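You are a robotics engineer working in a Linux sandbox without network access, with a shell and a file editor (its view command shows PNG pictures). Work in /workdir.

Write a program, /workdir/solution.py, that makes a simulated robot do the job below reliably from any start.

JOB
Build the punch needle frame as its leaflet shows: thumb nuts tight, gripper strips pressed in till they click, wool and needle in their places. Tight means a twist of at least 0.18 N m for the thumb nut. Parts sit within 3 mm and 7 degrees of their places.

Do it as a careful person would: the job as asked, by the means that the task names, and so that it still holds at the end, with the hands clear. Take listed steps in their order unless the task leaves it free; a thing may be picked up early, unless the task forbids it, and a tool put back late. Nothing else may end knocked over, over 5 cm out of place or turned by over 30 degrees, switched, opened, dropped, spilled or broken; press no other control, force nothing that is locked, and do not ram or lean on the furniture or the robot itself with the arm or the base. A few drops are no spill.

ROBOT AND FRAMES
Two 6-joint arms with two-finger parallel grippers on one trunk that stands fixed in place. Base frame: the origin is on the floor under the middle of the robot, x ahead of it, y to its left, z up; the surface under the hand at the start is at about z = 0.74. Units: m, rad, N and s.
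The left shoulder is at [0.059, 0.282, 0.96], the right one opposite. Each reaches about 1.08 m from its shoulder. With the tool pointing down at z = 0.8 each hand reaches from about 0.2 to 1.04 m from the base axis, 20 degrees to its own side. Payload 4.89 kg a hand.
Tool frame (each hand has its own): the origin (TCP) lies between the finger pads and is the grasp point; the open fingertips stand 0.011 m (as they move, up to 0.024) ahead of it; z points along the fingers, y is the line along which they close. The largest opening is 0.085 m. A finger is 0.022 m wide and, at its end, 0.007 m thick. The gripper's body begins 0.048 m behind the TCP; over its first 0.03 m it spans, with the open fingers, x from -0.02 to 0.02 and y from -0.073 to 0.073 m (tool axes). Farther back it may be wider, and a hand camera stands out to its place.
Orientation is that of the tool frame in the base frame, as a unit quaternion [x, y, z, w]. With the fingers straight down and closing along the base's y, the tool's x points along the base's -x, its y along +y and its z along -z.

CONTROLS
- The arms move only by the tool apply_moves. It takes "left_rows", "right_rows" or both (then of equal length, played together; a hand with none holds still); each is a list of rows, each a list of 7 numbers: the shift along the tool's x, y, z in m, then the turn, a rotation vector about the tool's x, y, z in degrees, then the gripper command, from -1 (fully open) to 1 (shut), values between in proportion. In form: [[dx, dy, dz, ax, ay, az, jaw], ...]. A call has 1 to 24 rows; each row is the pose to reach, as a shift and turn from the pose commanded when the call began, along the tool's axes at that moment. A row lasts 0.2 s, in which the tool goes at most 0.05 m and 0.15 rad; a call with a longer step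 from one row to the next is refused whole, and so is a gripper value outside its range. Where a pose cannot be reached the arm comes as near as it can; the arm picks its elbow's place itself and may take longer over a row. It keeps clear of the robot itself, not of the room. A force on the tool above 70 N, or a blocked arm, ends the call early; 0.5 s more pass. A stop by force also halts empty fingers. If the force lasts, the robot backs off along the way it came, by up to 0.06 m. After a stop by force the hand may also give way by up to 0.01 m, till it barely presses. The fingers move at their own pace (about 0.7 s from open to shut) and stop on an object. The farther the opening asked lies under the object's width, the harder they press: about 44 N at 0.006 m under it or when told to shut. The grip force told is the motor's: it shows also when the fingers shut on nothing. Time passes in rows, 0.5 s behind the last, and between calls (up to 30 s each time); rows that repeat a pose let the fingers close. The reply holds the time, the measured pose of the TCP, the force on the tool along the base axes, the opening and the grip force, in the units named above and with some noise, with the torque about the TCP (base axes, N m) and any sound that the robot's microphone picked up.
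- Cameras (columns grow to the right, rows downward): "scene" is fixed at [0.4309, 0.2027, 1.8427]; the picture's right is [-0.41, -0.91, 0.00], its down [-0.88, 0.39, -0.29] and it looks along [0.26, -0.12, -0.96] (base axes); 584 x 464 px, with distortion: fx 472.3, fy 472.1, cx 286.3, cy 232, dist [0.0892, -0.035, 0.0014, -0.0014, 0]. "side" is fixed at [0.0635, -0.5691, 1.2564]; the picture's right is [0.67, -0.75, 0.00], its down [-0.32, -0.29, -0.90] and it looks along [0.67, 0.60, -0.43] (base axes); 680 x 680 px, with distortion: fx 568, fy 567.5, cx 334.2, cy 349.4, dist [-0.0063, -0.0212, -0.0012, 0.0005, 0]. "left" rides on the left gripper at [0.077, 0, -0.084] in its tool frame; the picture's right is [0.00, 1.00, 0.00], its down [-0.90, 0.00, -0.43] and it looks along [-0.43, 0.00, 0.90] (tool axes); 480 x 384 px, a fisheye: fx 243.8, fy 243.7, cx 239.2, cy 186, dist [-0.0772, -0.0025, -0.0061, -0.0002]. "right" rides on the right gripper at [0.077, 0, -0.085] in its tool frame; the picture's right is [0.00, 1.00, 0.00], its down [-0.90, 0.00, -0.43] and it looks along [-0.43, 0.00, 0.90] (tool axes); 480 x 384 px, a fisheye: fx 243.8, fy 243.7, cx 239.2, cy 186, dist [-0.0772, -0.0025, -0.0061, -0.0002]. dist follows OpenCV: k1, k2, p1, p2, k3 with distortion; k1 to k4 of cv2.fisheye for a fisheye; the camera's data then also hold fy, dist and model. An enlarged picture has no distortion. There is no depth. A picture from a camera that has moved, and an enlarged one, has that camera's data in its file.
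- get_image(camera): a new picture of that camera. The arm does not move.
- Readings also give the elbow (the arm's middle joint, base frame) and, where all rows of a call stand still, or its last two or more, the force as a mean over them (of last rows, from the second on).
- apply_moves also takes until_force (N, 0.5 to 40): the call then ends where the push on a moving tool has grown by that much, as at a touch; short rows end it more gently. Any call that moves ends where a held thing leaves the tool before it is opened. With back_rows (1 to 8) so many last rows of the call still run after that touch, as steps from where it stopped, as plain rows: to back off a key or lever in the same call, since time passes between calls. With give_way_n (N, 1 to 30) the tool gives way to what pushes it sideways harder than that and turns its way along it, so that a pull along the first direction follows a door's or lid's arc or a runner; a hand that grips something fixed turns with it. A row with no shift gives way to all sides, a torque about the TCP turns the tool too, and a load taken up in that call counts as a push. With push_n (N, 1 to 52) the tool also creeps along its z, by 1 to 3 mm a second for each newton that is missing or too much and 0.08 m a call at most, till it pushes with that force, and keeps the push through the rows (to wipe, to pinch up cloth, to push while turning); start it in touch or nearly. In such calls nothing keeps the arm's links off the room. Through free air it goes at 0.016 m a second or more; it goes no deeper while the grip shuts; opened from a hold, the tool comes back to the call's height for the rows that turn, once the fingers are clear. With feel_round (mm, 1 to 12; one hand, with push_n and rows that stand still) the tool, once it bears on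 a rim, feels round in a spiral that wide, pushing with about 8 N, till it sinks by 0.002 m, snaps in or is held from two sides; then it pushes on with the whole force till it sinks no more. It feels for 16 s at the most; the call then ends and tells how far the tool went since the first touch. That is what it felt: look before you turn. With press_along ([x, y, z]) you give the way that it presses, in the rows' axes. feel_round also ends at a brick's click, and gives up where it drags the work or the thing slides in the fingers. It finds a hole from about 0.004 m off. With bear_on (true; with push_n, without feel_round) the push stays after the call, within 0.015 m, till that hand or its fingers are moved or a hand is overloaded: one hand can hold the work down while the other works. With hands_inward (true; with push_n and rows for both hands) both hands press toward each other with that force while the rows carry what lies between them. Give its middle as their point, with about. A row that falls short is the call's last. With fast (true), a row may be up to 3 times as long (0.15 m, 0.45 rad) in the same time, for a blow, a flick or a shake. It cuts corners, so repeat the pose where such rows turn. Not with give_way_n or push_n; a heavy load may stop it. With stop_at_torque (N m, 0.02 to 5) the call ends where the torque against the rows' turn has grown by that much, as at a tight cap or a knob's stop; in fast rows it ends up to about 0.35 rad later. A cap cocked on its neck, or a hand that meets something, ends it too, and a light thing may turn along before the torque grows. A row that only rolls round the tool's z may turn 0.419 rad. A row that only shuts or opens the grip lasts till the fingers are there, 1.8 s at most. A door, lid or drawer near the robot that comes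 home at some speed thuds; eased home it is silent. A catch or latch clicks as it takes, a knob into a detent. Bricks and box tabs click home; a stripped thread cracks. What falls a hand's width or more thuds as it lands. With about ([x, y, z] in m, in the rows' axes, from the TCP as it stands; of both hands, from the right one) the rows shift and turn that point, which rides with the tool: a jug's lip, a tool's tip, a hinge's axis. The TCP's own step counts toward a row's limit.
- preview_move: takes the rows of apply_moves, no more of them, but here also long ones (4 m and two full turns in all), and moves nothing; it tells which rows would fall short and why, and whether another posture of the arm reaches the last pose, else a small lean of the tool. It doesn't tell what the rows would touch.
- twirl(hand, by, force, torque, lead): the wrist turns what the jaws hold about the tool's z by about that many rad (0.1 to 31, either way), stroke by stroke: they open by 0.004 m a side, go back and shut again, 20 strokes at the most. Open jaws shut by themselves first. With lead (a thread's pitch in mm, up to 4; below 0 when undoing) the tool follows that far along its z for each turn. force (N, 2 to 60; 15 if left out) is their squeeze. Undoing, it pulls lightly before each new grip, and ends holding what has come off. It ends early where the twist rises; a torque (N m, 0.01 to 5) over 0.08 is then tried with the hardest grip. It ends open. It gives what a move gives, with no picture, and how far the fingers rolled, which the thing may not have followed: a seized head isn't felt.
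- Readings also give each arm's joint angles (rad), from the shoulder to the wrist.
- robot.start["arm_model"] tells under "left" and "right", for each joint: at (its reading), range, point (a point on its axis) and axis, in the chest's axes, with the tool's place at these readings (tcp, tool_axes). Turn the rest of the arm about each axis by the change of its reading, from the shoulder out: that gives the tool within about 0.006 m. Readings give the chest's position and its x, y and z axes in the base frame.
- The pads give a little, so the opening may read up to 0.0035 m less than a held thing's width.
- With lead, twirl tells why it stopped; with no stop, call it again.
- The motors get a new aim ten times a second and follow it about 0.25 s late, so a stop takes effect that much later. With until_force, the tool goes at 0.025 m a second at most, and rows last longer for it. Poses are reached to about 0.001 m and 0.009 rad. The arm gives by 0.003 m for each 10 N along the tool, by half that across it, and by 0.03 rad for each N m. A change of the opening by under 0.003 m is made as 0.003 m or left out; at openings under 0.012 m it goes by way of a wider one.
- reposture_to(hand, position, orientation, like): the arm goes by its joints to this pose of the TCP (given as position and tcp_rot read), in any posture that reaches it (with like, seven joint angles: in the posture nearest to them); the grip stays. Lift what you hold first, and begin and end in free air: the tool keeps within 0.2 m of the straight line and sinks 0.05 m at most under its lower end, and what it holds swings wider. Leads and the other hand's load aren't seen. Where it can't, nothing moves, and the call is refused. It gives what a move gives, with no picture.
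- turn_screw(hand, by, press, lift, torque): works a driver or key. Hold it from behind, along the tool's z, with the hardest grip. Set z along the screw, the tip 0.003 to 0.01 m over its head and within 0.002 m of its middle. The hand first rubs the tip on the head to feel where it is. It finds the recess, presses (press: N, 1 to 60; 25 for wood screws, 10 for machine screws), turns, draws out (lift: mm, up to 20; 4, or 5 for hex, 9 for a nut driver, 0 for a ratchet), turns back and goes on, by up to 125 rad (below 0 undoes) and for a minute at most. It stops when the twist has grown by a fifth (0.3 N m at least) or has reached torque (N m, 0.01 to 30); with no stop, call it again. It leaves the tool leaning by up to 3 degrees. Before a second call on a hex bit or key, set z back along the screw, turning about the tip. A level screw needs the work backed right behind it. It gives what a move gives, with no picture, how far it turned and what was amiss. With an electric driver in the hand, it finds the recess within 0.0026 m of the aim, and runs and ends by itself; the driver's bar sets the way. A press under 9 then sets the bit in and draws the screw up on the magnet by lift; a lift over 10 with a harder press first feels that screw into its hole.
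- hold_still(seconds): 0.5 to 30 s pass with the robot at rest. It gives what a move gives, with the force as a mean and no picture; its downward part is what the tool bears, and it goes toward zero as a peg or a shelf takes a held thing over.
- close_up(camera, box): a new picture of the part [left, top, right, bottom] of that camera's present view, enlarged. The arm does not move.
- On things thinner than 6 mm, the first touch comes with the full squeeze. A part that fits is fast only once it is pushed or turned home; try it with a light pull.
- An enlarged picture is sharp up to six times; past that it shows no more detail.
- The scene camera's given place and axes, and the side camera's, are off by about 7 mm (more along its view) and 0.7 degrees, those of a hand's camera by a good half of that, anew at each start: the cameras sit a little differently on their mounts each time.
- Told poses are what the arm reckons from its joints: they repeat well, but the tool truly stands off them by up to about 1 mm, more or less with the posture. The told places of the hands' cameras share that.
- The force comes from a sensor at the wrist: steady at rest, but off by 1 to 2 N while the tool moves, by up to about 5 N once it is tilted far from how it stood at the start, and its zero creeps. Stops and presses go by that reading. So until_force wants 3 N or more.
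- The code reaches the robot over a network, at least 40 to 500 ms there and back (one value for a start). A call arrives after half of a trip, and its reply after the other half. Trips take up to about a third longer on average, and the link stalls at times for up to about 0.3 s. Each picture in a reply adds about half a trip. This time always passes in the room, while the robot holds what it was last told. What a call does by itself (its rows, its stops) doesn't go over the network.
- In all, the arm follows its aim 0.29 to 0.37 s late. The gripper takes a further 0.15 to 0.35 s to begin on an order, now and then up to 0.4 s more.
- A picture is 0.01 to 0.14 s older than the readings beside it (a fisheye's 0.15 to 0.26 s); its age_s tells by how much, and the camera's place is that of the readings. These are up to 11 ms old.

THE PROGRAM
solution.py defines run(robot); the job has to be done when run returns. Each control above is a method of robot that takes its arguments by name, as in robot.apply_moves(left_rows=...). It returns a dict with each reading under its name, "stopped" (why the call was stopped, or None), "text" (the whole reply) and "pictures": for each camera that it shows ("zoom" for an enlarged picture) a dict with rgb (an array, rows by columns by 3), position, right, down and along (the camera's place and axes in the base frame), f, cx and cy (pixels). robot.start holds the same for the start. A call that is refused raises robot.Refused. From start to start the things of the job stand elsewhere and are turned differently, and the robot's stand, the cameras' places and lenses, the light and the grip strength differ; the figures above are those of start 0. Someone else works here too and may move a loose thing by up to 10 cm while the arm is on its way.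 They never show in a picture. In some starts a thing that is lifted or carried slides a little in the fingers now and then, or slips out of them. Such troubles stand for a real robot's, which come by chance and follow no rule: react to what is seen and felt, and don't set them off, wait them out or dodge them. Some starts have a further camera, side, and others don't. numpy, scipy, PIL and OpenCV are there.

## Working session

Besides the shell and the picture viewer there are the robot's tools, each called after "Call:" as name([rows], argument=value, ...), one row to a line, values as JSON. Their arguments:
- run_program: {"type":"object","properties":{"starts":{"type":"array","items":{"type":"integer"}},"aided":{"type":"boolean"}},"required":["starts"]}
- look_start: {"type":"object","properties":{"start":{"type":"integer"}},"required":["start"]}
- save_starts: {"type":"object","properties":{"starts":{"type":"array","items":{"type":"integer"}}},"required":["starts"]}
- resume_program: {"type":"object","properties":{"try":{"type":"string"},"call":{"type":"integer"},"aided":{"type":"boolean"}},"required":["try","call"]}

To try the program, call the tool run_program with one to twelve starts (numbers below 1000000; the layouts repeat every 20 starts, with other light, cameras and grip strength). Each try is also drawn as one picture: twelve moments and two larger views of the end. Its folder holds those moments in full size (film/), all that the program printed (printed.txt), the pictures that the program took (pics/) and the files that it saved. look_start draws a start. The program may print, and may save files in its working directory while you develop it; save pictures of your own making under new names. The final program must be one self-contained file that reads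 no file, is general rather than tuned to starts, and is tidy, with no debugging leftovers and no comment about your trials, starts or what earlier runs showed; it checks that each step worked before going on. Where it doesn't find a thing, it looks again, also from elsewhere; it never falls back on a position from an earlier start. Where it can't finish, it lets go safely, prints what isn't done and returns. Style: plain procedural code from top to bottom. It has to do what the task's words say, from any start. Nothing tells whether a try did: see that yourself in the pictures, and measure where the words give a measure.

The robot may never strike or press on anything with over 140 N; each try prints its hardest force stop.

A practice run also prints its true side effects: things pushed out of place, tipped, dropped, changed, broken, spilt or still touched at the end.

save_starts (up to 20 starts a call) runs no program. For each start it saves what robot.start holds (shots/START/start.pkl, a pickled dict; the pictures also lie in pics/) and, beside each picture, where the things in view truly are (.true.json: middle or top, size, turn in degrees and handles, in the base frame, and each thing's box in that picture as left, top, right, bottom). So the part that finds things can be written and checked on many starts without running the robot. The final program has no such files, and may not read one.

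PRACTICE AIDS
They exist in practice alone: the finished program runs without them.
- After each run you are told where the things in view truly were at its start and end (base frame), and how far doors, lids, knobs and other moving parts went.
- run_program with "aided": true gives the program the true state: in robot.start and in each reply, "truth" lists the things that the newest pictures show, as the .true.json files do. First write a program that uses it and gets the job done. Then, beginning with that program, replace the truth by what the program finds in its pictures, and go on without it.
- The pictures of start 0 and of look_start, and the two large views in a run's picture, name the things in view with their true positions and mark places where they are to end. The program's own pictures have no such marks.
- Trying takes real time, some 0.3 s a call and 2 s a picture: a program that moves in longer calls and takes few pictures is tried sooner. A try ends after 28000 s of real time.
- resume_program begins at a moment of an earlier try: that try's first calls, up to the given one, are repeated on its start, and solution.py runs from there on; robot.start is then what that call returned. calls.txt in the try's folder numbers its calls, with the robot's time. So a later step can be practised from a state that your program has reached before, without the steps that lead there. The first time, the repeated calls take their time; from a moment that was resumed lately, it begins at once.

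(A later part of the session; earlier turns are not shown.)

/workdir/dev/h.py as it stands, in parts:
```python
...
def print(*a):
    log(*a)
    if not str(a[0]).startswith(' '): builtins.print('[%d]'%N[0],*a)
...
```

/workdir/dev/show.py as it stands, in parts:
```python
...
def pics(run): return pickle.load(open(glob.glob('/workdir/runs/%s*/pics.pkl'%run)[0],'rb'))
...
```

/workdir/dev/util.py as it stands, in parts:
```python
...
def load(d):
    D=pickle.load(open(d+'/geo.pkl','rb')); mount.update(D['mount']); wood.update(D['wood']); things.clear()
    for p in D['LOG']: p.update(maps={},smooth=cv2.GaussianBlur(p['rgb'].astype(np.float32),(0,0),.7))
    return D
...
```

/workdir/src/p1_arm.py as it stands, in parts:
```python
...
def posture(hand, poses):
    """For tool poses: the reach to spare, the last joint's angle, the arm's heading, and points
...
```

```bash
cd /workdir; cat dev/h.py dev/mk.py dev/show.py dev/ed.py lg.sh
```

```text
# ======== development harness ========
import pickle,time,base64,zlib,sys,builtins,traceback
np.set_printoptions(precision=1,suppress=True,linewidth=200)
LOGF=open('log.txt','w'); N=[0]; PICS=[]; T0=time.time()
def log(*a): builtins.print('[%d]'%N[0],*a,file=LOGF,flush=True)
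def print(*a):
    log(*a)
    if not str(a[0]).startswith(' '): builtins.print('[%d]'%N[0],*a)
_call=call
def call(control,**a):
    N[0]+=1
    r=_call(control,**a)
    h=a.get('hand') or ('left' if 'left_rows' in a else 'right')
    opts={k:v for k,v in a.items() if 'rows' not in k and k not in('box','camera','press_along')}
    if control!='close_up':
        skip=('left_','right_','chest','clock','left ','right ')
        extra=[l for l in r['text'].split('\n') if l.strip() and (not l.startswith(skip)) and 'allow' not in l]
        if opts or r['stopped'] or extra or VERBOSE:
            log('     .',control,h,opts,'p',tool[h][:3,3]*1e3,'F',r[h+'_contact_force'],'M',r[h+'_wrist_torque'],'w %.1f g %.0f'%(1e3*r[h+'_opening'],r[h+'_grip_force']),'STOP:'+r['stopped'][:150] if r['stopped'] else '',' / '.join(extra)[:400])
    return r
VERBOSE=False
_snap=snap
def snap(*a,**k):
    p=_snap(*a,**k); q={k:v for k,v in p.items() if k not in('smooth','maps','rgb','free')}
    q.update(n=N[0],jpg=cv2.imencode('.png',p['rgb'])[1],free=cv2.imencode('.png',p['free'])[1],tool=tool[p['hand']].copy(),by=sys._getframe(1).f_code.co_name+'<'+sys._getframe(2).f_code.co_name,things=state_things(),fits=[],mount=mount[p['hand']].copy(),wood=dict(wood))
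    p['rec']=q; PICS.append(q); return p
def state_things(): return [{k:v for k,v in t.items() if k!='kind'} for t in things]
def logged(f):
    def g(pictures,thing,*a,**k):
        b=thing['pose']; fr=sys._getframe(1); who=fr.f_code.co_name; s=f(pictures,thing,*a,**k)
        if who=='measure': who=fr.f_back.f_code.co_name
        if who not in('spot','survey','settle'):
            fr=tool[thing['hand']] if thing.get('hand') else np.eye(4); m=thing['kind']['middle']
            log('    fit',who,thing['name'],'%.2f'%s,'d',fr[:3,:3].T@(put(thing['pose'],m)-put(b,m))*1e3,np.round(fr[:3,:3].T@turn_of(thing['pose']@inv(b))*1e3).astype(int),'at',thing['pose'][:3,3]*1e3,np.round(thing.get('ripples',[]),1) if who=='examine' and 'ripples' in thing else '')
            for p in pictures:
                if 'rec' in p: p['rec']['fits'].append((thing['name'],thing['pose'].copy(),float(s)))
        return s
    return g
refit=logged(refit); settle=logged(settle)
def _init(self,m): Exception.__init__(self,m); log('    !',m)
Setback.__init__=_init
_trim=trim
def trim(hand,target,about=None):
    e=lambda:(tool[hand]@inv(target)); ab=target[:3,3] if about is None else about
    b=((put(e(),ab)-ab)*1e3,turn_of(e())*1e3); _trim(hand,target,about); log('    trim',*b,'->',(put(e(),ab)-ab)*1e3,turn_of(e())*1e3)
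_plan=plan
def plan(thing,goal):
    t=time.time(); w=_plan(thing,goal)
    if w: T=w['twin']@w['grasp']; log('  plan',thing['name'],w['hand'],'pass' if w['second'] else '','' if w['goal'] is goal else 'relay','cost %.2f lean %d open %.0f'%(w['cost'],np.degrees(np.arccos(-T[2,2].clip(-1,1)))+.5,w['opening']*1e3),'grasp',w['grasp'][:3,3]*1e3,'%.0fs'%(time.time()-t))
    return w
_close_on=close_on
def close_on(hand,thing,*a):
    try: _close_on(hand,thing,*a)
    finally: log('    closed w %.1f g %.0f'%(readings[hand+'_opening']*1e3,readings[hand+'_grip_force']),readings[hand+'_contact_force'])
def checkpoint(i):
    cams={h:{k:(v if k!='rgb' else v[:,:,:0]) for k,v in link['cameras'][h].items()} for h in HANDS}
    pickle.dump(dict(i=i,n=N[0],things=state_things(),mount=mount,wood=wood,aim=aim,jaws=jaws,cameras=cams,last_seen=last_seen,readings={k:v for k,v in readings.items() if k not in('pictures','truth','arm_model')}),open('ck%02d.pkl'%i,'wb')); log('CHECKPOINT',i,'%.0fs'%(time.time()-T0))
def restore(robot,blob):
    S=pickle.loads(zlib.decompress(base64.b64decode(blob))); link.update(robot=robot,cameras=S['cameras']); N[0]=S['n']
    things[:]=[dict(t,kind=KINDS[t['name']]) for t in S['things']]
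    for d,k in((mount,'mount'),(wood,'wood'),(aim,'aim'),(jaws,'jaws'),(last_seen,'last_seen'),(readings,'readings')): d.update(S[k])
    note(robot.start); return S['i']
RESUME=None; LAST=99
def run(robot):
    try:
        first=0
        if RESUME: first=restore(robot,RESUME)
        else:
            prepare(robot)
            for h in HANDS: log(h,mount[h][:3,3]*1e3,turn_of(mount[h])*1e3)
            log('survey',[(t['name'],round(float(t.get('score',0)),2)) for t in things if 'score' in t])
        seats=[p for S in STEPS for p in S]
        global advance
        _adv=advance; done=[first]
        def advance(name,ideal):
            if fresh[0]: checkpoint(done[0]); fresh[0]=False
            log('==',done[0],name); ok=_adv(name,ideal)
            if ok: done[0]+=1; fresh[0]=True
            return ok
        fresh=[True]
        for S in STEPS:
            todo=[(n,T) for n,T in S if not any(t['seat'] is not None and norm((t['ideal']-T)[:2,3])<.003 for t in named(n))][:max(0,LAST+1-done[0])]
            left=do_step(todo)
            if left: print('LEFT',left); break
        checkpoint(99); print('DONE',done[0],'%.0fs'%(time.time()-T0))
        for h in HANDS: park(h)
    except Setback as e: print('GAVE UP',e)
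    finally: pickle.dump(PICS,open('pics.pkl','wb'))
#!/usr/bin/env python3
"""mk.py [last=N] [from=runs/dir:i] [extra.py]"""
import sys,base64,zlib,pickle,subprocess
tail='';files=['dev/h.py']
for a in sys.argv[1:]:
    if a.startswith('last='): tail+='LAST=%s\n'%a[5:]
    elif a.startswith('from='):
        d,i=a[5:].split(':'); b=open('/workdir/%s/ck%02d.pkl'%(d,int(i)),'rb').read(); print('call',pickle.loads(b)['n']); tail+='RESUME=%r\n'%base64.b64encode(zlib.compress(b)).decode()
    else: files.append(a)
open('/tmp/tail.py','w').write(tail); subprocess.run(['/workdir/build.sh',*files,'/tmp/tail.py'])
#!/usr/bin/env python3
"""show.py run n1 n2 ... : pictures of these calls with the best (green) and first (magenta) fits; -r raw; -a all things"""
import sys,glob,pickle; sys.path.insert(0,'/workdir/dev')
from core import *
import core
def pics(run): return pickle.load(open(glob.glob('/workdir/runs/%s*/pics.pkl'%run)[0],'rb'))
def revive(q):
    p=dict(q); p['rgb']=cv2.imdecode(q['jpg'],1); p['free']=cv2.imdecode(q['free'],0); p['maps']={}; p['smooth']=cv2.GaussianBlur(p['rgb'].astype(np.float32),(0,0),0.7)
    mount[p['hand']]=q['mount']; things[:]=[dict(t,kind=KINDS[t['name']]) for t in q['things']]; tool[p['hand']]=q['tool']
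    if 'wood' in q: wood.update(q['wood'])
    return p
def over(im,p,name,T,col,s):
    S=inv(eye_of(p))@T; e=outline(KINDS[name],inv(S)[:3,3]); at=pixels(p,put(S,e[:,:3]))
    for x,y in at:
        if abs(x)<2000 and abs(y)<2000: cv2.circle(im,(int((x+.5)*s),int((y+.5)*s)),1,col,-1)
def sheet(ims,cols,f='/tmp/s.png'):
    h=max(i.shape[0] for i in ims); w=max(i.shape[1] for i in ims); ims=[cv2.copyMakeBorder(i,0,h-i.shape[0],0,w-i.shape[1],0) for i in ims]
    while len(ims)%cols: ims.append(0*ims[0])
    cv2.imwrite(f,np.vstack([np.hstack(ims[i:i+cols]) for i in range(0,len(ims),cols)])[:,:,::-1])
if __name__=='__main__':
    P=pics(sys.argv[1]); ims=[]; ns=[int(a) for a in sys.argv[2:] if a.isdigit()]; s=1 if len(ns)>2 else 1.4
    for n in ns:
        q=min(P,key=lambda q:abs(q['n']-n)); p=revive(q); im=cv2.resize(p['rgb'],None,fx=s,fy=s)
        if '-a' in sys.argv:
            for t in things: over(im,p,t['name'],t['pose'],(0,255,255),s)
        if '-r' not in sys.argv:
            for name in {f[0] for f in q['fits']}-({'base'} if '-b' not in sys.argv else set()):
                F=[f for f in q['fits'] if f[0]==name]; over(im,p,name,max(F,key=lambda f:f[2])[1],(0,255,0),s)
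        cv2.putText(im,'%d %s %s'%(q['n'],q['by'],' '.join('%.2f'%f[2] for f in q['fits'][:3])),(4,16),0,0.5,(255,255,0),1); ims.append(im)
    sheet(ims,min(3,len(ims)) if len(ims)!=4 else 2)
def ck(run,i):
    S=pickle.load(open(glob.glob('/workdir/runs/%s*/ck%02d.pkl'%(run,i))[0],'rb')); things[:]=[dict(t,kind=KINDS[t['name']]) for t in S['things']]
    for d,k in((mount,'mount'),(wood,'wood'),(aim,'aim'),(jaws,'jaws'),(last_seen,'last_seen'),(readings,'readings')): d.update(S[k])
    tool.update(aim); return S
import glob
def sub(a,b,n=1):
    fs=[f for f in glob.glob('/workdir/src/p*.py') if a in open(f).read()]
    assert len(fs)==1,(a,fs); s=open(fs[0]).read(); assert s.count(a)==n,(a,s.count(a)); open(fs[0],'w').write(s.replace(a,b))
def redef(name,text):
    """replace a top-level function (text may hold several)"""
    import re
    for f in glob.glob('/workdir/src/p*.py'):
        s=open(f).read(); m=re.search(r'^def %s\(.*?(?=^\S|\Z)'%name,s,re.S|re.M) if False else re.search(r'^def %s\(.*?\n(?=\n\n|\Z)'%name,s,re.S|re.M)
        if m: open(f,'w').write(s[:m.start()]+(text.strip('\n')+'\n' if text else '')+s[m.end()+(0 if text else 2):]); return
    raise KeyError(name)
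#!/bin/bash
# lg.sh run from to [grep -v pattern]
awk -v a=$2 -v b=$3 '{n=substr($1,2)+0; if(n>=a&&n<=b) print}' runs/$1*/log.txt | grep -vE "${4:-^$}" | sed -E 's/ +/ /g; s/STOP:stopped in row [0-9]+ \((left|right) hand\): the force on the tool changed.*/TOUCH/; s/apply_moves //' | cut -c1-${W:-200}
```

```bash
cd /workdir; W=190 ./lg.sh 017 770 800 | head -80
```

```text
[770] . right {'until_force': 5.0} p [660.5 31.1 890.4] F [-0.1, 0.7, 0.6] M [-0.2, -0.04, -0.02] w 12.1 g 44 TOUCH
[770] lower short strip short 9.4
[771] . right {'push_n': 10, 'feel_round': 3} p [660.4 30.8 885.3] F [-0.8, 0.1, 1.3] M [-0.13, 0.0, -0.06] w 12.1 g 43 STOP:stopped in row 5 (right hand): it sank and bears again, or is hel
[772] . right {'until_force': 5.0} p [660.4 30.8 885.3] F [-0.2, 1.1, 0.7] M [-0.16, -0.02, -0.05] w 12.1 g 44 TOUCH
[772] felt round 4.3
[775] fit check_grip short strip 0.79 d [-0.5 0.9 6.3] [ -1 -88 2] at [630.4 31.4 873. ] 
[776] fit check_base base 0.20 d [ 1. -0.2 0.1] [ 0 0 -2] at [630.8 113.7 764.2] 
[777] . right {} p [ 626. 88.4 1058.2] F [0.4, 1.3, -0.4] M [-0.16, 0.1, -0.01] w 6.0 g 0 STOP:stopped in row 5 (right hand): the held thing left the tool; the commanded pose is now the meas
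[777] ! the right hand did not get through: stopped in row 5 (right hand): the held thing left the tool; the commanded pose is now the measured one
[777] Setback: the right hand did not get through: stopped in row 5 (right hand): the held thing left the tool; the commanded pose is now the measured one.
[778] . hold_still right {'seconds': 0.5} p [ 625.9 88.3 1058. ] F [-0.2, 1.0, -0.3] M [-0.13, 0.01, -0.02] w 6.0 g 0 
[780] == 16 short strip
[788] fit examine short strip 0.00 d [ 3.6 -1.8 -0.6] [ 0 0 -3] at [625.4 -17.3 769.4] 
[788] fit examine short strip 0.00 d [ 3.3 -2.1 -2. ] [-24 -11 -4] at [625.1 -17.6 767.8] 
[788] fit examine short strip 0.00 d [ 0.1 -0.8 -0. ] [ 0 0 -4] at [625.1 -25.1 776.4] [0.6 0. 0.4 0.5]
[788] fit examine short strip 0.00 d [ 0.7 -0.4 0.2] [ 0 0 -2] at [625.7 -24.8 776.6] [0.6 0. 0.4 0.5]
[788] ! the short strip is not where it was seen
[796] fit examine short strip 0.00 d [ 0.2 1.4 -0.1] [ 0 0 11] at [639.7 -26.3 770. ] 
[796] fit examine short strip 0.00 d [ 0.3 1.5 -0.3] [ 2 1 11] at [639.8 -26.2 769.8] 
[796] fit examine short strip 0.00 d [ 0. -0. -0.] [0 0 1] at [639.7 -26.3 770. ] [3.6 0. 0.8 2.4]
[796] fit examine short strip 0.00 d [-0. -0. -0.1] [2 0 1] at [639.7 -26.3 769.9] [3.6 0. 0.8 2.4]
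[796] ! the short strip is not where it was seen
```

```bash
cd /workdir; W=190 ./lg.sh 017 717 770 | head -80; python3 dev/show.py 017 757 761 764 765 774 775 -a
```

```text
[717] fit check_base base 0.81 d [-0. -0. 0.6] [-1 0 0] at [629.4 114.3 764.8] 
[717] fit confirm short strip 0.97 d [-0.6 0.4 -0.3] [ 0 0 10] at [631.3 261.4 852.8] 
[717] confirm 0.97 0.5 0.3 0.7
[717] CHECKPOINT 16 259s
[717] == 16 short strip
[736] fit examine short strip 0.87 d [-0.1 -0.6 -0.2] [0 0 4] at [ 399.9 -308.8 745.8] 
[736] fit examine short strip 0.87 d [ 0. -0. -0.1] [0 0 0] at [ 399.9 -308.8 745.7] [59.2 0. 0.8 0.6]
[736] plan short strip left pass cost 1.71 lean 0 open 26 grasp [-16. 22.2 7. ] 3s
[741] fit take_hold short strip 0.90 d [-0.1 0.5 -0.1] [ 0 0 -1] at [ 399.8 -308.3 745.6] 
[744] trim [-0.4 -0. 1.1] [-0.2 2.8 0.6] -> [ 0.3 0.1 -0. ] [-0.2 2.8 0.6]
[745] . left {'until_force': 5.0} p [ 409.2 -323.7 768.2] F [-0.4, 0.8, 0.0] M [-0.11, -0.09, 0.03] w 26.0 g 0 
[746] closed w 16.0 g 31 [-0.9, 0.9, -0.1]
[748] fit check_grip short strip 0.95 d [ 0.8 -0.9 0.1] [ 0 0 -1] at [ 399.2 -307.8 795.7] 
[751] fit check_grip short strip 0.93 d [-0.2 -0.6 -0. ] [0 3 3] at [465. 59.6 877.8] 
[755] trim [ 0.3 -0.2 0.6] [-0.2 4.8 3.7] -> [-0.4 0.3 0.1] [1.2 2.6 3.1]
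[756] . right {'until_force': 5.0} p [485.4 25.6 901. ] F [0.9, 2.8, -1.1] M [-0.12, 0.05, 0.04] w 24.0 g 0 
[757] closed w 12.1 g 44 [0.9, 2.4, -0.9]
[762] fit check_grip short strip 0.81 d [-0.8 -0.7 -0.2] [ 0 -4 -1] at [465.7 58.6 877.5] 
[764] fit check_grip short strip 0.84 d [-0.1 -0.1 -5.3] [ 1 -3 3] at [628.7 30.7 885.2] 
[765] fit check_base base 0.97 d [ 0.5 -0.5 -0.8] [ 1 0 -2] at [629.9 113.9 764.1] 
[766] fit take_aim short rail 0.94 d [ 0. -0.1 0. ] [0 0 0] at [629. 30.7 837.2] 
[769] trim [-0.3 0.2 0.1] [-0.3 -6.3 2.7] -> [ 0.3 -0.1 0.4] [-4.3 1.8 0.7]
[770] . right {'until_force': 5.0} p [660.5 31.1 890.4] F [-0.1, 0.7, 0.6] M [-0.2, -0.04, -0.02] w 12.1 g 44 TOUCH
[770] lower short strip short 9.4
```

View /tmp/s.png

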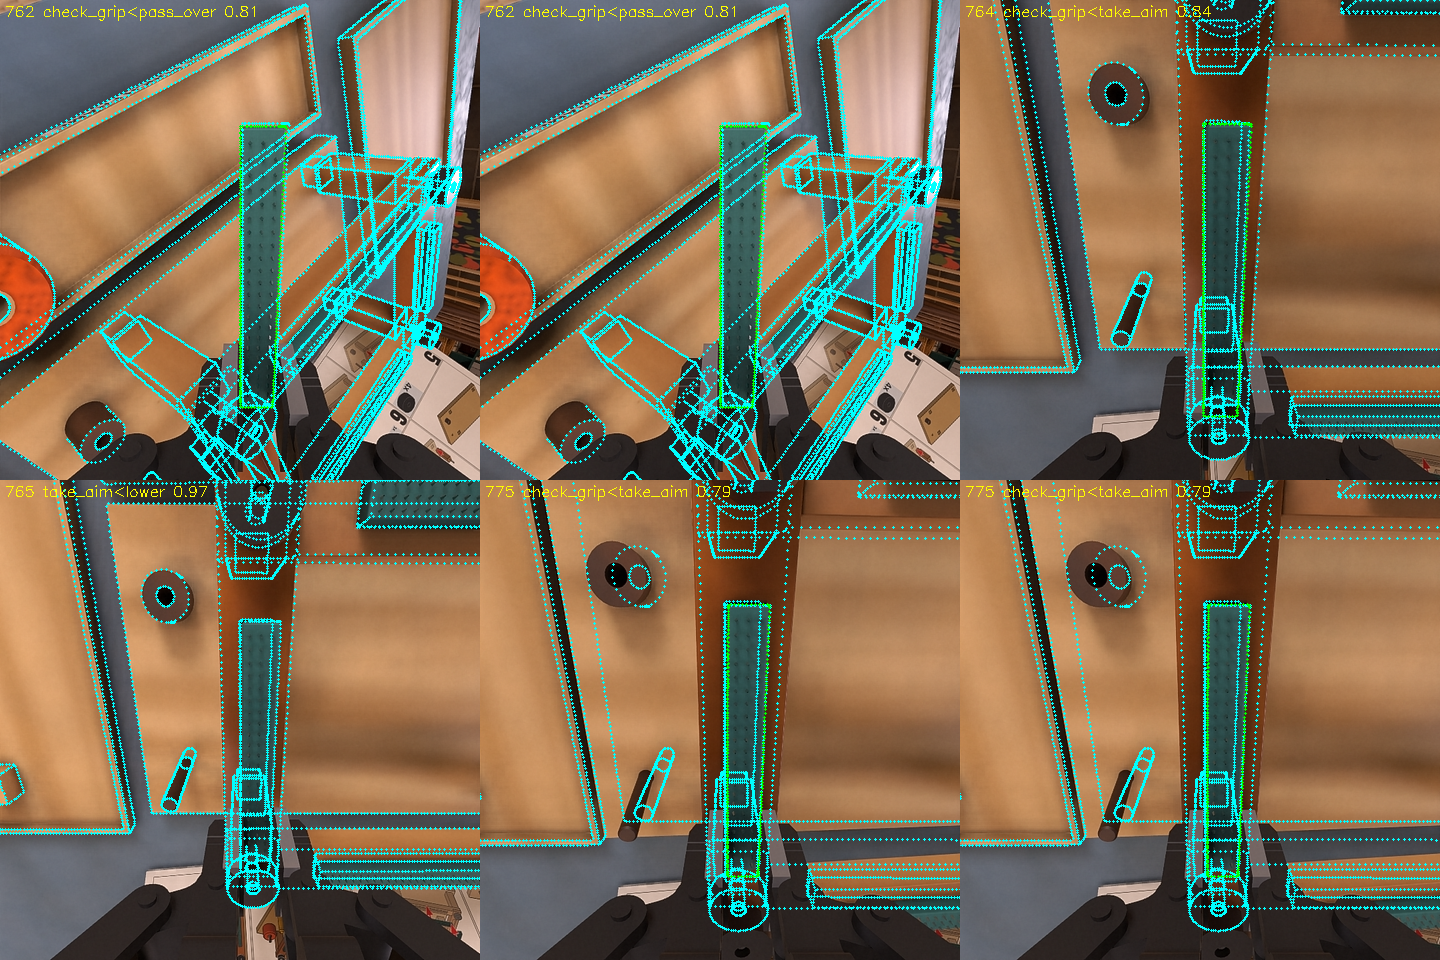

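```bash
cd /workdir; grep -n "==\|Setback" runs/017*/log.txt | cut -c1-150 | tail -40; W=170 ./lg.sh 017 950 990 | head -60
```

```text
2:[608] == 13 long strip
25:[644] == 14 long strip
48:[682] == 15 short strip
74:[717] == 16 short strip
101:[777] Setback: the right hand did not get through: stopped in row 5 (right hand): the held thing left the tool; the commanded pose is now the meas
103:[780] == 16 short strip
140:[869] Setback: no short strip was found.
142:[870] == 16 short strip
179:[951] Setback: no short strip was found.
181:[952] == 16 wool
186:[961] Setback: the left hand did not get through: it fell short.
188:[962] == 16 wool
190:[963] Setback: the left hand did not get through: it fell short.
192:[964] == 16 wool
202:[982] Setback: the wool does not show in the hand.
261:[1038] == 16 needle
272:[1046] Setback: the needle has been moved.
274:[1047] == 16 needle
285:[1056] Setback: the needle has been moved.
287:[1057] == 16 needle
342:[1093] == 17 short strip
382:[1153] Setback: no short strip was found.
384:[1154] == 17 wool
391:[1159] Setback: the wool is not where it was seen.
393:[1160] == 17 short strip
432:[1219] Setback: no short strip was found.
434:[1220] == 17 wool
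442:[1227] Setback: there is no way to take the wool.
444:[1228] == 17 short strip
483:[1287] Setback: no short strip was found.
485:[1288] == 17 wool
492:[1293] Setback: there is no way to take the wool.
[951] ! no short strip was found
[951] Setback: no short strip was found.
[952] . hold_still right {'seconds': 0.5} p [ 389. -426.6 1006.9] F [0.3, 1.4, -0.6] M [-0.19, 0.07, -0.02] w 24.0 g 0 
[952] == 16 wool
[956] fit examine wool 0.88 d [-3.8 0.5 -0. ] [0 0 0] at [456.7 -10. 746. ] 
[956] plan wool left cost 0.06 lean 0 open 66 grasp [-0. 0. 37.1] 1s
[960] fit take_hold wool 0.93 d [0.2 0.2 0.3] [0 0 0] at [456.9 -9.9 746.3] 
[961] ! the left hand did not get through: it fell short
[961] Setback: the left hand did not get through: it fell short.
[962] . hold_still right {'seconds': 0.5} p [ 379.3 -560.3 1100.7] F [-0.1, 1.4, -0.4] M [-0.19, 0.02, -0.01] w 24.0 g 0 
[962] == 16 wool
[963] ! the left hand did not get through: it fell short
[963] Setback: the left hand did not get through: it fell short.
[964] . hold_still right {'seconds': 0.5} p [ 379.2 -560.2 1100.7] F [-0.2, 1.2, -0.5] M [-0.17, 0.02, -0.02] w 24.0 g 0 
[964] == 16 wool
[969] fit examine wool 0.85 d [-3. -0.1 0.1] [ 0 0 -1] at [453.9 -10. 746.3] 
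[969] plan wool left cost 0.06 lean 0 open 66 grasp [-0. 0. 37.1] 1s
[973] fit take_hold wool 0.94 d [-0.1 0.2 0.4] [0 0 0] at [453.8 -9.8 746.7] 
[976] trim [ 1.2 0.3 -0.4] [-4. 1.5 -0.4] -> [ 0.1 0.3 -0.4] [-4. 1.5 -0.4]
[977] . left {'until_force': 5.0} p [454.3 -10.1 783.5] F [-0.2, 0.4, -0.5] M [-0.03, -0.06, 0.01] w 66.0 g 0 
[978] closed w 54.1 g 13 [0.0, 0.7, -0.2]
[980] fit check_grip wool 0.83 d [ 0.8 0.2 -0.8] [0 0 0] at [453.8 -9.4 797.3] 
[982] fit check_grip wool 0.15 d [ 4. 0.1 -4.7] [ 0 34 0] at [689. -22.8 857.4] 
[982] ! the wool does not show in the hand
[982] Setback: the wool does not show in the hand.
[983] . hold_still right {'seconds': 0.5} p [ 379.1 -560.4 1100.4] F [0.2, 1.3, -0.4] M [-0.18, 0.05, -0.02] w 24.0 g 0 
[986] trim [ 0. 0.2 -0. ] [ 3.9 -1. 1.5] -> [ 0. 0.3 -0. ] [ 3.9 -1. 1.5]
[987] . left {'until_force': 5.0} p [454.6 -10.5 794.5] F [-0.5, 0.1, -0.2] M [-0.03, -0.14, -0.01] w 54.1 g 18 TOUCH
[987] lower wool short 11.9
[988] . left {'push_n': 10, 'feel_round': 3} p [453.1 -10.2 792. ] F [0.1, -2.4, 6.2] M [-0.02, -0.06, 0.03] w 54.1 g 17 the left tool went since the first touch: [-0.001
[990] . left {'until_force': 5.0} p [452.8 -8.9 791.7] F [-0.4, -0.5, 0.2] M [0.03, -0.14, 0.0] w 54.1 g 17 TOUCH
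[990] felt round 9.1
```

```bash
cd /workdir; sed -n 955,968p runs/017*/calls.txt | cut -c1-260; python3 dev/show.py 017 973 980 982 -r
```

```text
955 2374.5 s apply_moves
956 2374.8 s close_up
957 2377.9 s apply_moves
958 2382.4 s apply_moves
959 2386.8 s apply_moves
960 2387.1 s close_up
961 2388.9 s apply_moves
962 2390.3 s hold_still
963 2394.7 s apply_moves
964 2396.1 s hold_still
965 2397.7 s apply_moves
966 2401.9 s apply_moves
967 2402.3 s close_up
968 2404.3 s apply_moves
```

View /tmp/s.png

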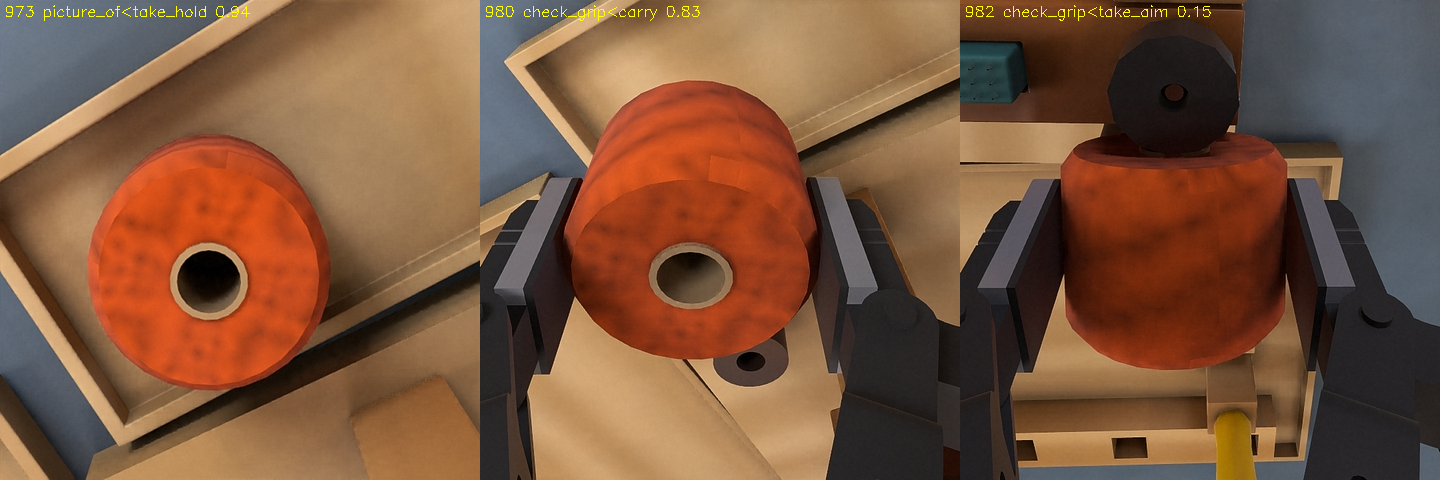

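```bash
cd /workdir; cat > /tmp/t.py <<'E'
import sys; sys.path.insert(0,'/workdir/dev')
from show import *
np.set_printoptions(precision=3,suppress=True,linewidth=200)
P=pics('017')
for q in P:
    if 950<=q['n']<=982:
        s,r,h,j=posture(q['hand'],q['tool'][None]); print(q['n'],q['hand'],q['tool'][:3,3],q['tool'][:3,2],q['tool'][:3,0],s,r,h)
import pickle
S=pickle.load(open('/workdir/shots/7/start.pkl','rb'))
for j in S['arm_model']['left']['joints'] if 'joints' in S['arm_model']['left'] else [S['arm_model']['left']]: print(j)
E
python3 /tmp/t.py; ls runs/017*/ runs/017*/film | head -40; grep -c . runs/017*/printed.txt
```

```text
951 right [ 0.389 -0.427  1.007] [-0.    -0.003 -1.   ] [-0.073 -0.997  0.003] [0.464] [-1.934] [-0.436]
954 right [ 0.492 -0.057  0.877] [ 0.     0.39  -0.921] [-1.  0. -0.] [0.403] [0.314] [0.29]
956 right [ 0.492 -0.011  0.887] [-0.    -0.004 -1.   ] [-1.  0.  0.] [0.306] [0.533] [0.533]
960 left [ 0.484 -0.028  0.886] [ 0.005  0.005 -1.   ] [-0.87   0.493 -0.002] [0.286] [-0.081] [-0.597]
967 right [ 0.488 -0.056  0.878] [-0.004  0.388 -0.922] [-1.    -0.001  0.004] [0.405] [0.317] [0.294]
969 right [ 0.488 -0.01   0.887] [ 0.002 -0.006 -1.   ] [-1.    -0.002 -0.002] [0.308] [0.536] [0.538]
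973 left [ 0.479 -0.027  0.886] [-0.004  0.001 -1.   ] [-0.87   0.493  0.004] [0.289] [-0.081] [-0.597]
980 left [ 0.454 -0.01   0.834] [ 0.007 -0.004 -1.   ] [-0.869  0.495 -0.008] [0.336] [-0.08] [-0.598]
982 left [ 0.688 -0.028  0.889] [ 0.011 -0.003 -1.   ] [ 0.02   1.    -0.003] [0.136] [1.144] [-0.446]
{'at': [-0.0555, -0.0391, 0.0, 1.89141, 1.85075, 1.57167, -0.05411], 'range': [[-2.96706, 2.96706], [-1.65806, 1.95477], [0.0, 0.0], [0.03491, 2.86234], [-1.15192, 4.76475], [-2.96706, 2.96706], [-3.05433, 3.05433]], 'point': [[0.06, 0.42, 0.0], [0.0677, 0.2822, 0.0], [0.0677, 0.2822, 0.0], [0.0438, 0.4121, 0.4247], [0.4198, 0.433, 0.3158], [0.4268, 0.3062, 0.3158], [0.5265, 0.3118, 0.2156]], 'axis': [[0.0, 0.0, -1.0], [-0.0555, 0.9985, 0.0], [0.0, 0.0, 0.0], [-0.0555, 0.9985, 0.0], [0.0555, -0.9985, 0.0], [0.9985, 0.0555, -0.0017], [0.0017, -0.0008, 1.0]], 'slides': [False, False, False, False, False, False, False], 'tcp': [0.5263, 0.3119, 0.0736], 'tool_axes': [[-1.0, -0.0015, 0.0017], [-0.0015, 1.0, 0.0008], [-0.0017, 0.0008, -1.0]]}
runs/017_start27/:
calls.txt
ck13.pkl
ck14.pkl
ck15.pkl
ck16.pkl
ck17.pkl
ck99.pkl
film
film.png
log.txt
pics
pics.pkl
printed.txt
solution.py

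runs/017_start27/film:
00_1619s.png
01_1705s.png
02_1795s.png
03_1995s.png
04_2103s.png
05_2215s.png
06_2332s.png
07_2464s.png
08_2595s.png
09_2883s.png
10_3037s.png
11_3173s.png
16
```

```bash
cd /workdir; cp solution.py /tmp/keep.py; cat > solution.py <<'E'
def run(robot):
    print(robot.start["text"][:2500])
E
```

```text
(no output)
```

Call:
resume_program(try="017_start27", call=961)

```text
start 27: the program ran to its end; ended at 2389 s after 0 calls; force stops 0; side effects: none; picture: runs/018_start27/film.png
truly, at the start (base frame, m): frame base middle [0.629, 0.114, 0.763], turned -91.0 degrees; frame leg middle [0.501, -0.291, 0.813], turned -91.0 degrees; frame leg middle [0.573, -0.292, 0.813], turned -91.0 degrees; frame leg middle [0.645, -0.293, 0.813], turned -91.0 degrees; frame leg middle [0.717, -0.294, 0.813], turned -91.0 degrees; long rail middle [0.592, 0.565, 0.756], turned 5.0 degrees; long rail middle [0.597, 0.507, 0.756], turned 5.0 degrees; short rail middle [0.602, 0.449, 0.756], turned 5.0 degrees; short rail middle [0.608, 0.392, 0.756], turned 5.0 degrees; wool spindle middle [0.71, -0.193, 0.791], turned -91.0 degrees; rug wool cake middle [0.46, -0.01, 0.767], turned -90.0 degrees; rug needle middle [0.71, -0.238, 0.809], turned -91.0 degrees; thumb nut middle [0.473, 0.235, 0.754], turned 166.0 degrees; thumb nut middle [0.47, 0.179, 0.754], turned 17.0 degrees; thumb nut middle [0.46, 0.129, 0.754], turned -90.0 degrees; thumb nut middle [0.461, 0.054, 0.754], turned -145.0 degrees
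truly, at the end (base frame, m): frame base middle [0.603, 0.092, 0.781], turned -93.0 degrees; frame leg middle [0.505, 0.013, 0.811], turned -93.0 degrees; frame leg middle [0.514, 0.243, 0.814], turned -4.0 degrees; frame leg middle [0.67, 0.005, 0.849], turned -94.0 degrees; frame leg middle [0.68, 0.235, 0.852], turned -4.0 degrees; long rail middle [0.5, 0.127, 0.851], turned -92.0 degrees; long rail middle [0.666, 0.12, 0.889], turned -92.0 degrees; short rail middle [0.588, 0.238, 0.872], turned -2.0 degrees; short rail middle [0.579, 0.008, 0.869], turned -3.0 degrees; wool spindle middle [0.649, -0.045, 0.816], turned -60.0 degrees; rug wool cake middle [0.453, -0.01, 0.767], turned -90.0 degrees; rug needle middle [0.71, -0.239, 0.809], turned -90.0 degrees; thumb nut middle [0.667, 0.235, 0.909], turned 121.0 degrees; thumb nut middle [0.501, 0.242, 0.87], turned 30.0 degrees; thumb nut middle [0.492, 0.013, 0.867], turned -104.0 degrees; thumb nut middle [0.657, 0.005, 0.905], turned -158.0 degrees
clock: 2388.9
left_position: [0.4657, -0.0073, 0.8515]
left_tcp_rot: [0.256, 0.966, 0.028, 0.02]
left_contact_force: [10.8, 13.9, 51.0]
left_wrist_torque: [1.99, -1.09, -0.14]
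left_opening: 0.0745
left_grip_force: 20.1
left_joint angles: [0.611, 0.428, 0.0, 1.854, 2.3, 1.639, 0.093]
left_elbow: [0.2009, 0.313, 1.347]
right_position: [0.3787, -0.5599, 1.1011]
right_tcp_rot: [0.001, 1.0, -0.002, 0.001]
right_contact_force: [-0.1, 1.7, 0.1]
right_wrist_torque: [-0.23, 0.02, -0.03]
right_opening: 0.024
right_grip_force: 0.0
right_joint angles: [-0.808, -0.414, 0.0, 2.002, 1.592, 1.573, -0.806]
right_elbow: [-0.053, -0.2919, 1.3491]
left joints allow a turn about the tool's z of: [3.142, -2.967]
chest position: [-0.0006, 0.0003, 0.9603]
chest axes: [[1.0, 0.0, 0.0006], [0.0, 1.0, -0.0004], [-0.0006, 0.0004, 1.0]]
```

```bash
cd /workdir; cp /tmp/keep.py solution.py; W=150 ./lg.sh 017 1038 1093 'trim|hold_still' | cut -c1-150| head -50; python3 dev/show.py 017 1041 1043 1046 1072 1090 1092
```

```text
[1038] . left {} p [630.9 164.4 841.3] F [-0.5, 0.6, -1.3] M [-0.06, -0.11, -0.04] w 66.0 g 0 stops so far: 2, the hardest at 74 N
[1038] == 16 needle
[1039] . left {} p [ 382.4 561.8 1100. ] F [-0.6, 0.1, -0.2] M [0.0, -0.14, -0.04] w 66.0 g 0 stops so far: 2, the hardest at 74 N
[1040] . right {} p [ 736.8 -293.8 938.8] F [0.7, 2.1, -0.6] M [-0.22, 0.1, 0.04] w 24.0 g 0 stops so far: 2, the hardest at 74 N
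[1042] . right {} p [ 736.4 -238.8 950.5] F [0.0, 1.7, -0.7] M [-0.22, 0.02, -0.02] w 24.0 g 0 stops so far: 2, the hardest at 74 N
[1043] fit examine needle 0.34 d [-0.2 -0.8 -0.2] [ 0 0 -2] at [ 710.2 -239.8 750. ] 
[1043] fit examine needle 0.50 d [ 0. -0.7 3.4] [ 11 -17 -2] at [ 711.3 -239. 753.6] 
[1043] plan needle right cost 0.02 lean 0 open 32 grasp [ -0. 0. 106.] 2s
[1044] . right {} p [ 736.4 -239. 950.3] F [0.2, 1.1, -0.7] M [-0.15, 0.05, -0.02] w 32.0 g 0 stops so far: 2, the hardest at 74 N
[1045] . right {} p [ 737.4 -240.2 948.2] F [-0.4, 1.4, -0.8] M [-0.17, -0.02, -0.01] w 32.0 g 0 stops so far: 2, the hardest at 74 N
[1046] fit take_hold needle 0.42 d [0.2 0.4 0. ] [0 0 0] at [ 710.5 -239.3 753.6] 
[1046] ! the needle has been moved
[1046] Setback: the needle has been moved.
[1047] == 16 needle
[1048] . right {} p [ 708.6 -239. 1007. ] F [0.8, 1.8, -0.9] M [-0.24, 0.13, -0.01] w 32.0 g 0 stops so far: 2, the hardest at 74 N
[1050] . right {} p [ 738.4 -294.6 935.1] F [0.5, 3.2, -0.1] M [-0.35, 0.09, 0.04] w 32.0 g 0 stops so far: 2, the hardest at 74 N
[1052] . right {} p [ 737.8 -239.4 945.5] F [0.6, 1.2, -0.9] M [-0.15, 0.11, -0.01] w 32.0 g 0 stops so far: 2, the hardest at 74 N
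[1053] fit examine needle 0.40 d [-0.3 -0.3 -0.5] [ 0 0 -8] at [ 710.3 -239.8 745.5] 
[1053] fit examine needle 0.51 d [-0.3 -0.2 7.1] [ 10 -20 46] at [ 711.5 -239.1 753.1] 
[1053] plan needle right cost 0.02 lean 0 open 32 grasp [ -0. 0. 106.] 2s
[1054] . right {} p [ 737.9 -239.6 945.5] F [0.6, 1.4, -0.4] M [-0.17, 0.12, -0.02] w 32.0 g 0 stops so far: 2, the hardest at 74 N
[1055] . right {} p [ 739.2 -238.5 946.9] F [0.0, 1.4, -0.5] M [-0.18, 0.02, -0.01] w 32.0 g 0 stops so far: 2, the hardest at 74 N
[1056] fit take_hold needle 0.41 d [ 0.2 -0. 0.1] [0 0 0] at [ 710.5 -239.7 753.1] 
[1056] ! the needle has been moved
[1056] Setback: the needle has been moved.
[1057] == 16 needle
[1058] . right {} p [ 710.6 -239.8 1006.8] F [-0.2, 2.1, -1.2] M [-0.28, 0.01, -0.04] w 32.0 g 0 stops so far: 2, the hardest at 74 N
[1060] . right {} p [ 737.7 -294.7 935.3] F [0.9, 2.8, -0.5] M [-0.29, 0.15, 0.05] w 32.0 g 0 stops so far: 2, the hardest at 74 N
[1062] . right {} p [ 737.8 -239.7 946.4] F [-0.1, 1.3, -0.8] M [-0.16, 0.01, -0.01] w 32.0 g 0 stops so far: 2, the hardest at 74 N
[1063] fit examine needle 0.41 d [ 0.3 0.1 -0.6] [0 0 5] at [ 710.9 -239.4 745.4] 
[1063] fit examine needle 0.49 d [0. 0.1 7. ] [ 13 -17 29] at [ 711.6 -238.7 753. ] 
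[1063] plan needle right cost 0.02 lean 0 open 32 grasp [ -0. 0. 106.] 2s
[1064] . right {} p [ 737.7 -239.6 946.3] F [0.4, 1.7, -0.6] M [-0.22, 0.06, -0.01] w 32.0 g 0 stops so far: 2, the hardest at 74 N
[1065] . right {} p [ 739.2 -238.7 947.1] F [-0.1, 1.6, -0.9] M [-0.21, 0.0, -0.02] w 32.0 g 0 stops so far: 2, the hardest at 74 N
[1066] fit take_hold needle 0.48 d [-1.3 -0.3 -0. ] [0 0 0] at [ 709.2 -239.8 753. ] 
[1067] . right {} p [ 709.5 -239.9 903.6] F [0.2, 1.8, -0.8] M [-0.23, 0.05, 0.0] w 32.0 g 0 stops so far: 2, the hardest at 74 N
[1068] . right {} p [ 709.5 -239.7 903.7] F [-0.2, 1.5, -0.5] M [-0.19, -0.01, 0.0] w 32.0 g 0 stops so far: 2, the hardest at 74 N
[1069] . right {} p [ 709.5 -239.7 903.7] F [0.0, 1.6, -0.4] M [-0.21, 0.01, 0.0] w 32.0 g 0 stops so far: 2, the hardest at 74 N
[1070] . right {'until_force': 5.0} p [ 709. -239.5 859.4] F [0.5, 1.6, -0.1] M [-0.21, 0.1, 0.0] w 32.0 g 0 stops so far: 2, the hardest at 74 N
[1071] . right {} p [ 709. -239.5 859.4] F [0.3, 1.3, -0.5] M [-0.17, 0.09, -0.01] w 20.4 g 44 stops so far: 2, the hardest at 74 N
[1071] closed w 20.4 g 44 [0.3, 1.3, -0.5]
[1072] . right {} p [ 708.4 -239.5 909.6] F [-0.1, 2.0, -0.8] M [-0.27, 0.01, -0.02] w 20.4 g 44 stops so far: 2, the hardest at 74 N
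[1073] fit check_grip needle 0.68 d [ 2. -0.8 -10.2] [ 1 21 0] at [ 705.2 -240.1 813.8] 
[1074] . right {} p [568.7 -20.2 902.1] F [0.5, 1.1, -0.7] M [-0.13, 0.1, -0.01] w 20.4 g 44 stops so far: 2, the hardest at 74 N
[1075] fit check_grip needle 0.72 d [-0.3 0.2 0. ] [ 0 -2 0] at [568.1 -20.3 806.2] 
[1076] fit check_base base 0.13 d [1.1 2.4 0. ] [ 0 0 -4] at [631. 116.2 764.1] 
[1077] . right {} p [ 610. 113.5 1119.9] F [0.3, 1.1, -0.9] M [-0.13, 0.06, -0.01] w 20.4 g 44 stops so far: 2, the hardest at 74 N
[1078] fit check_base base 0.23 d [ 0.9 -5.8 0.1] [ 0 0 -2] at [630.7 108.1 764.2] 
[1078] fit check_base base 0.84 d [-4.9 -2.2 0.3] [ 0 -1 31] at [608.9 95.7 764.3] 
[1078] fit check_base base 0.39 d [-2.6 -2.9 0.3] [ 0 0 18] at [617.2 95. 764.3] 
```

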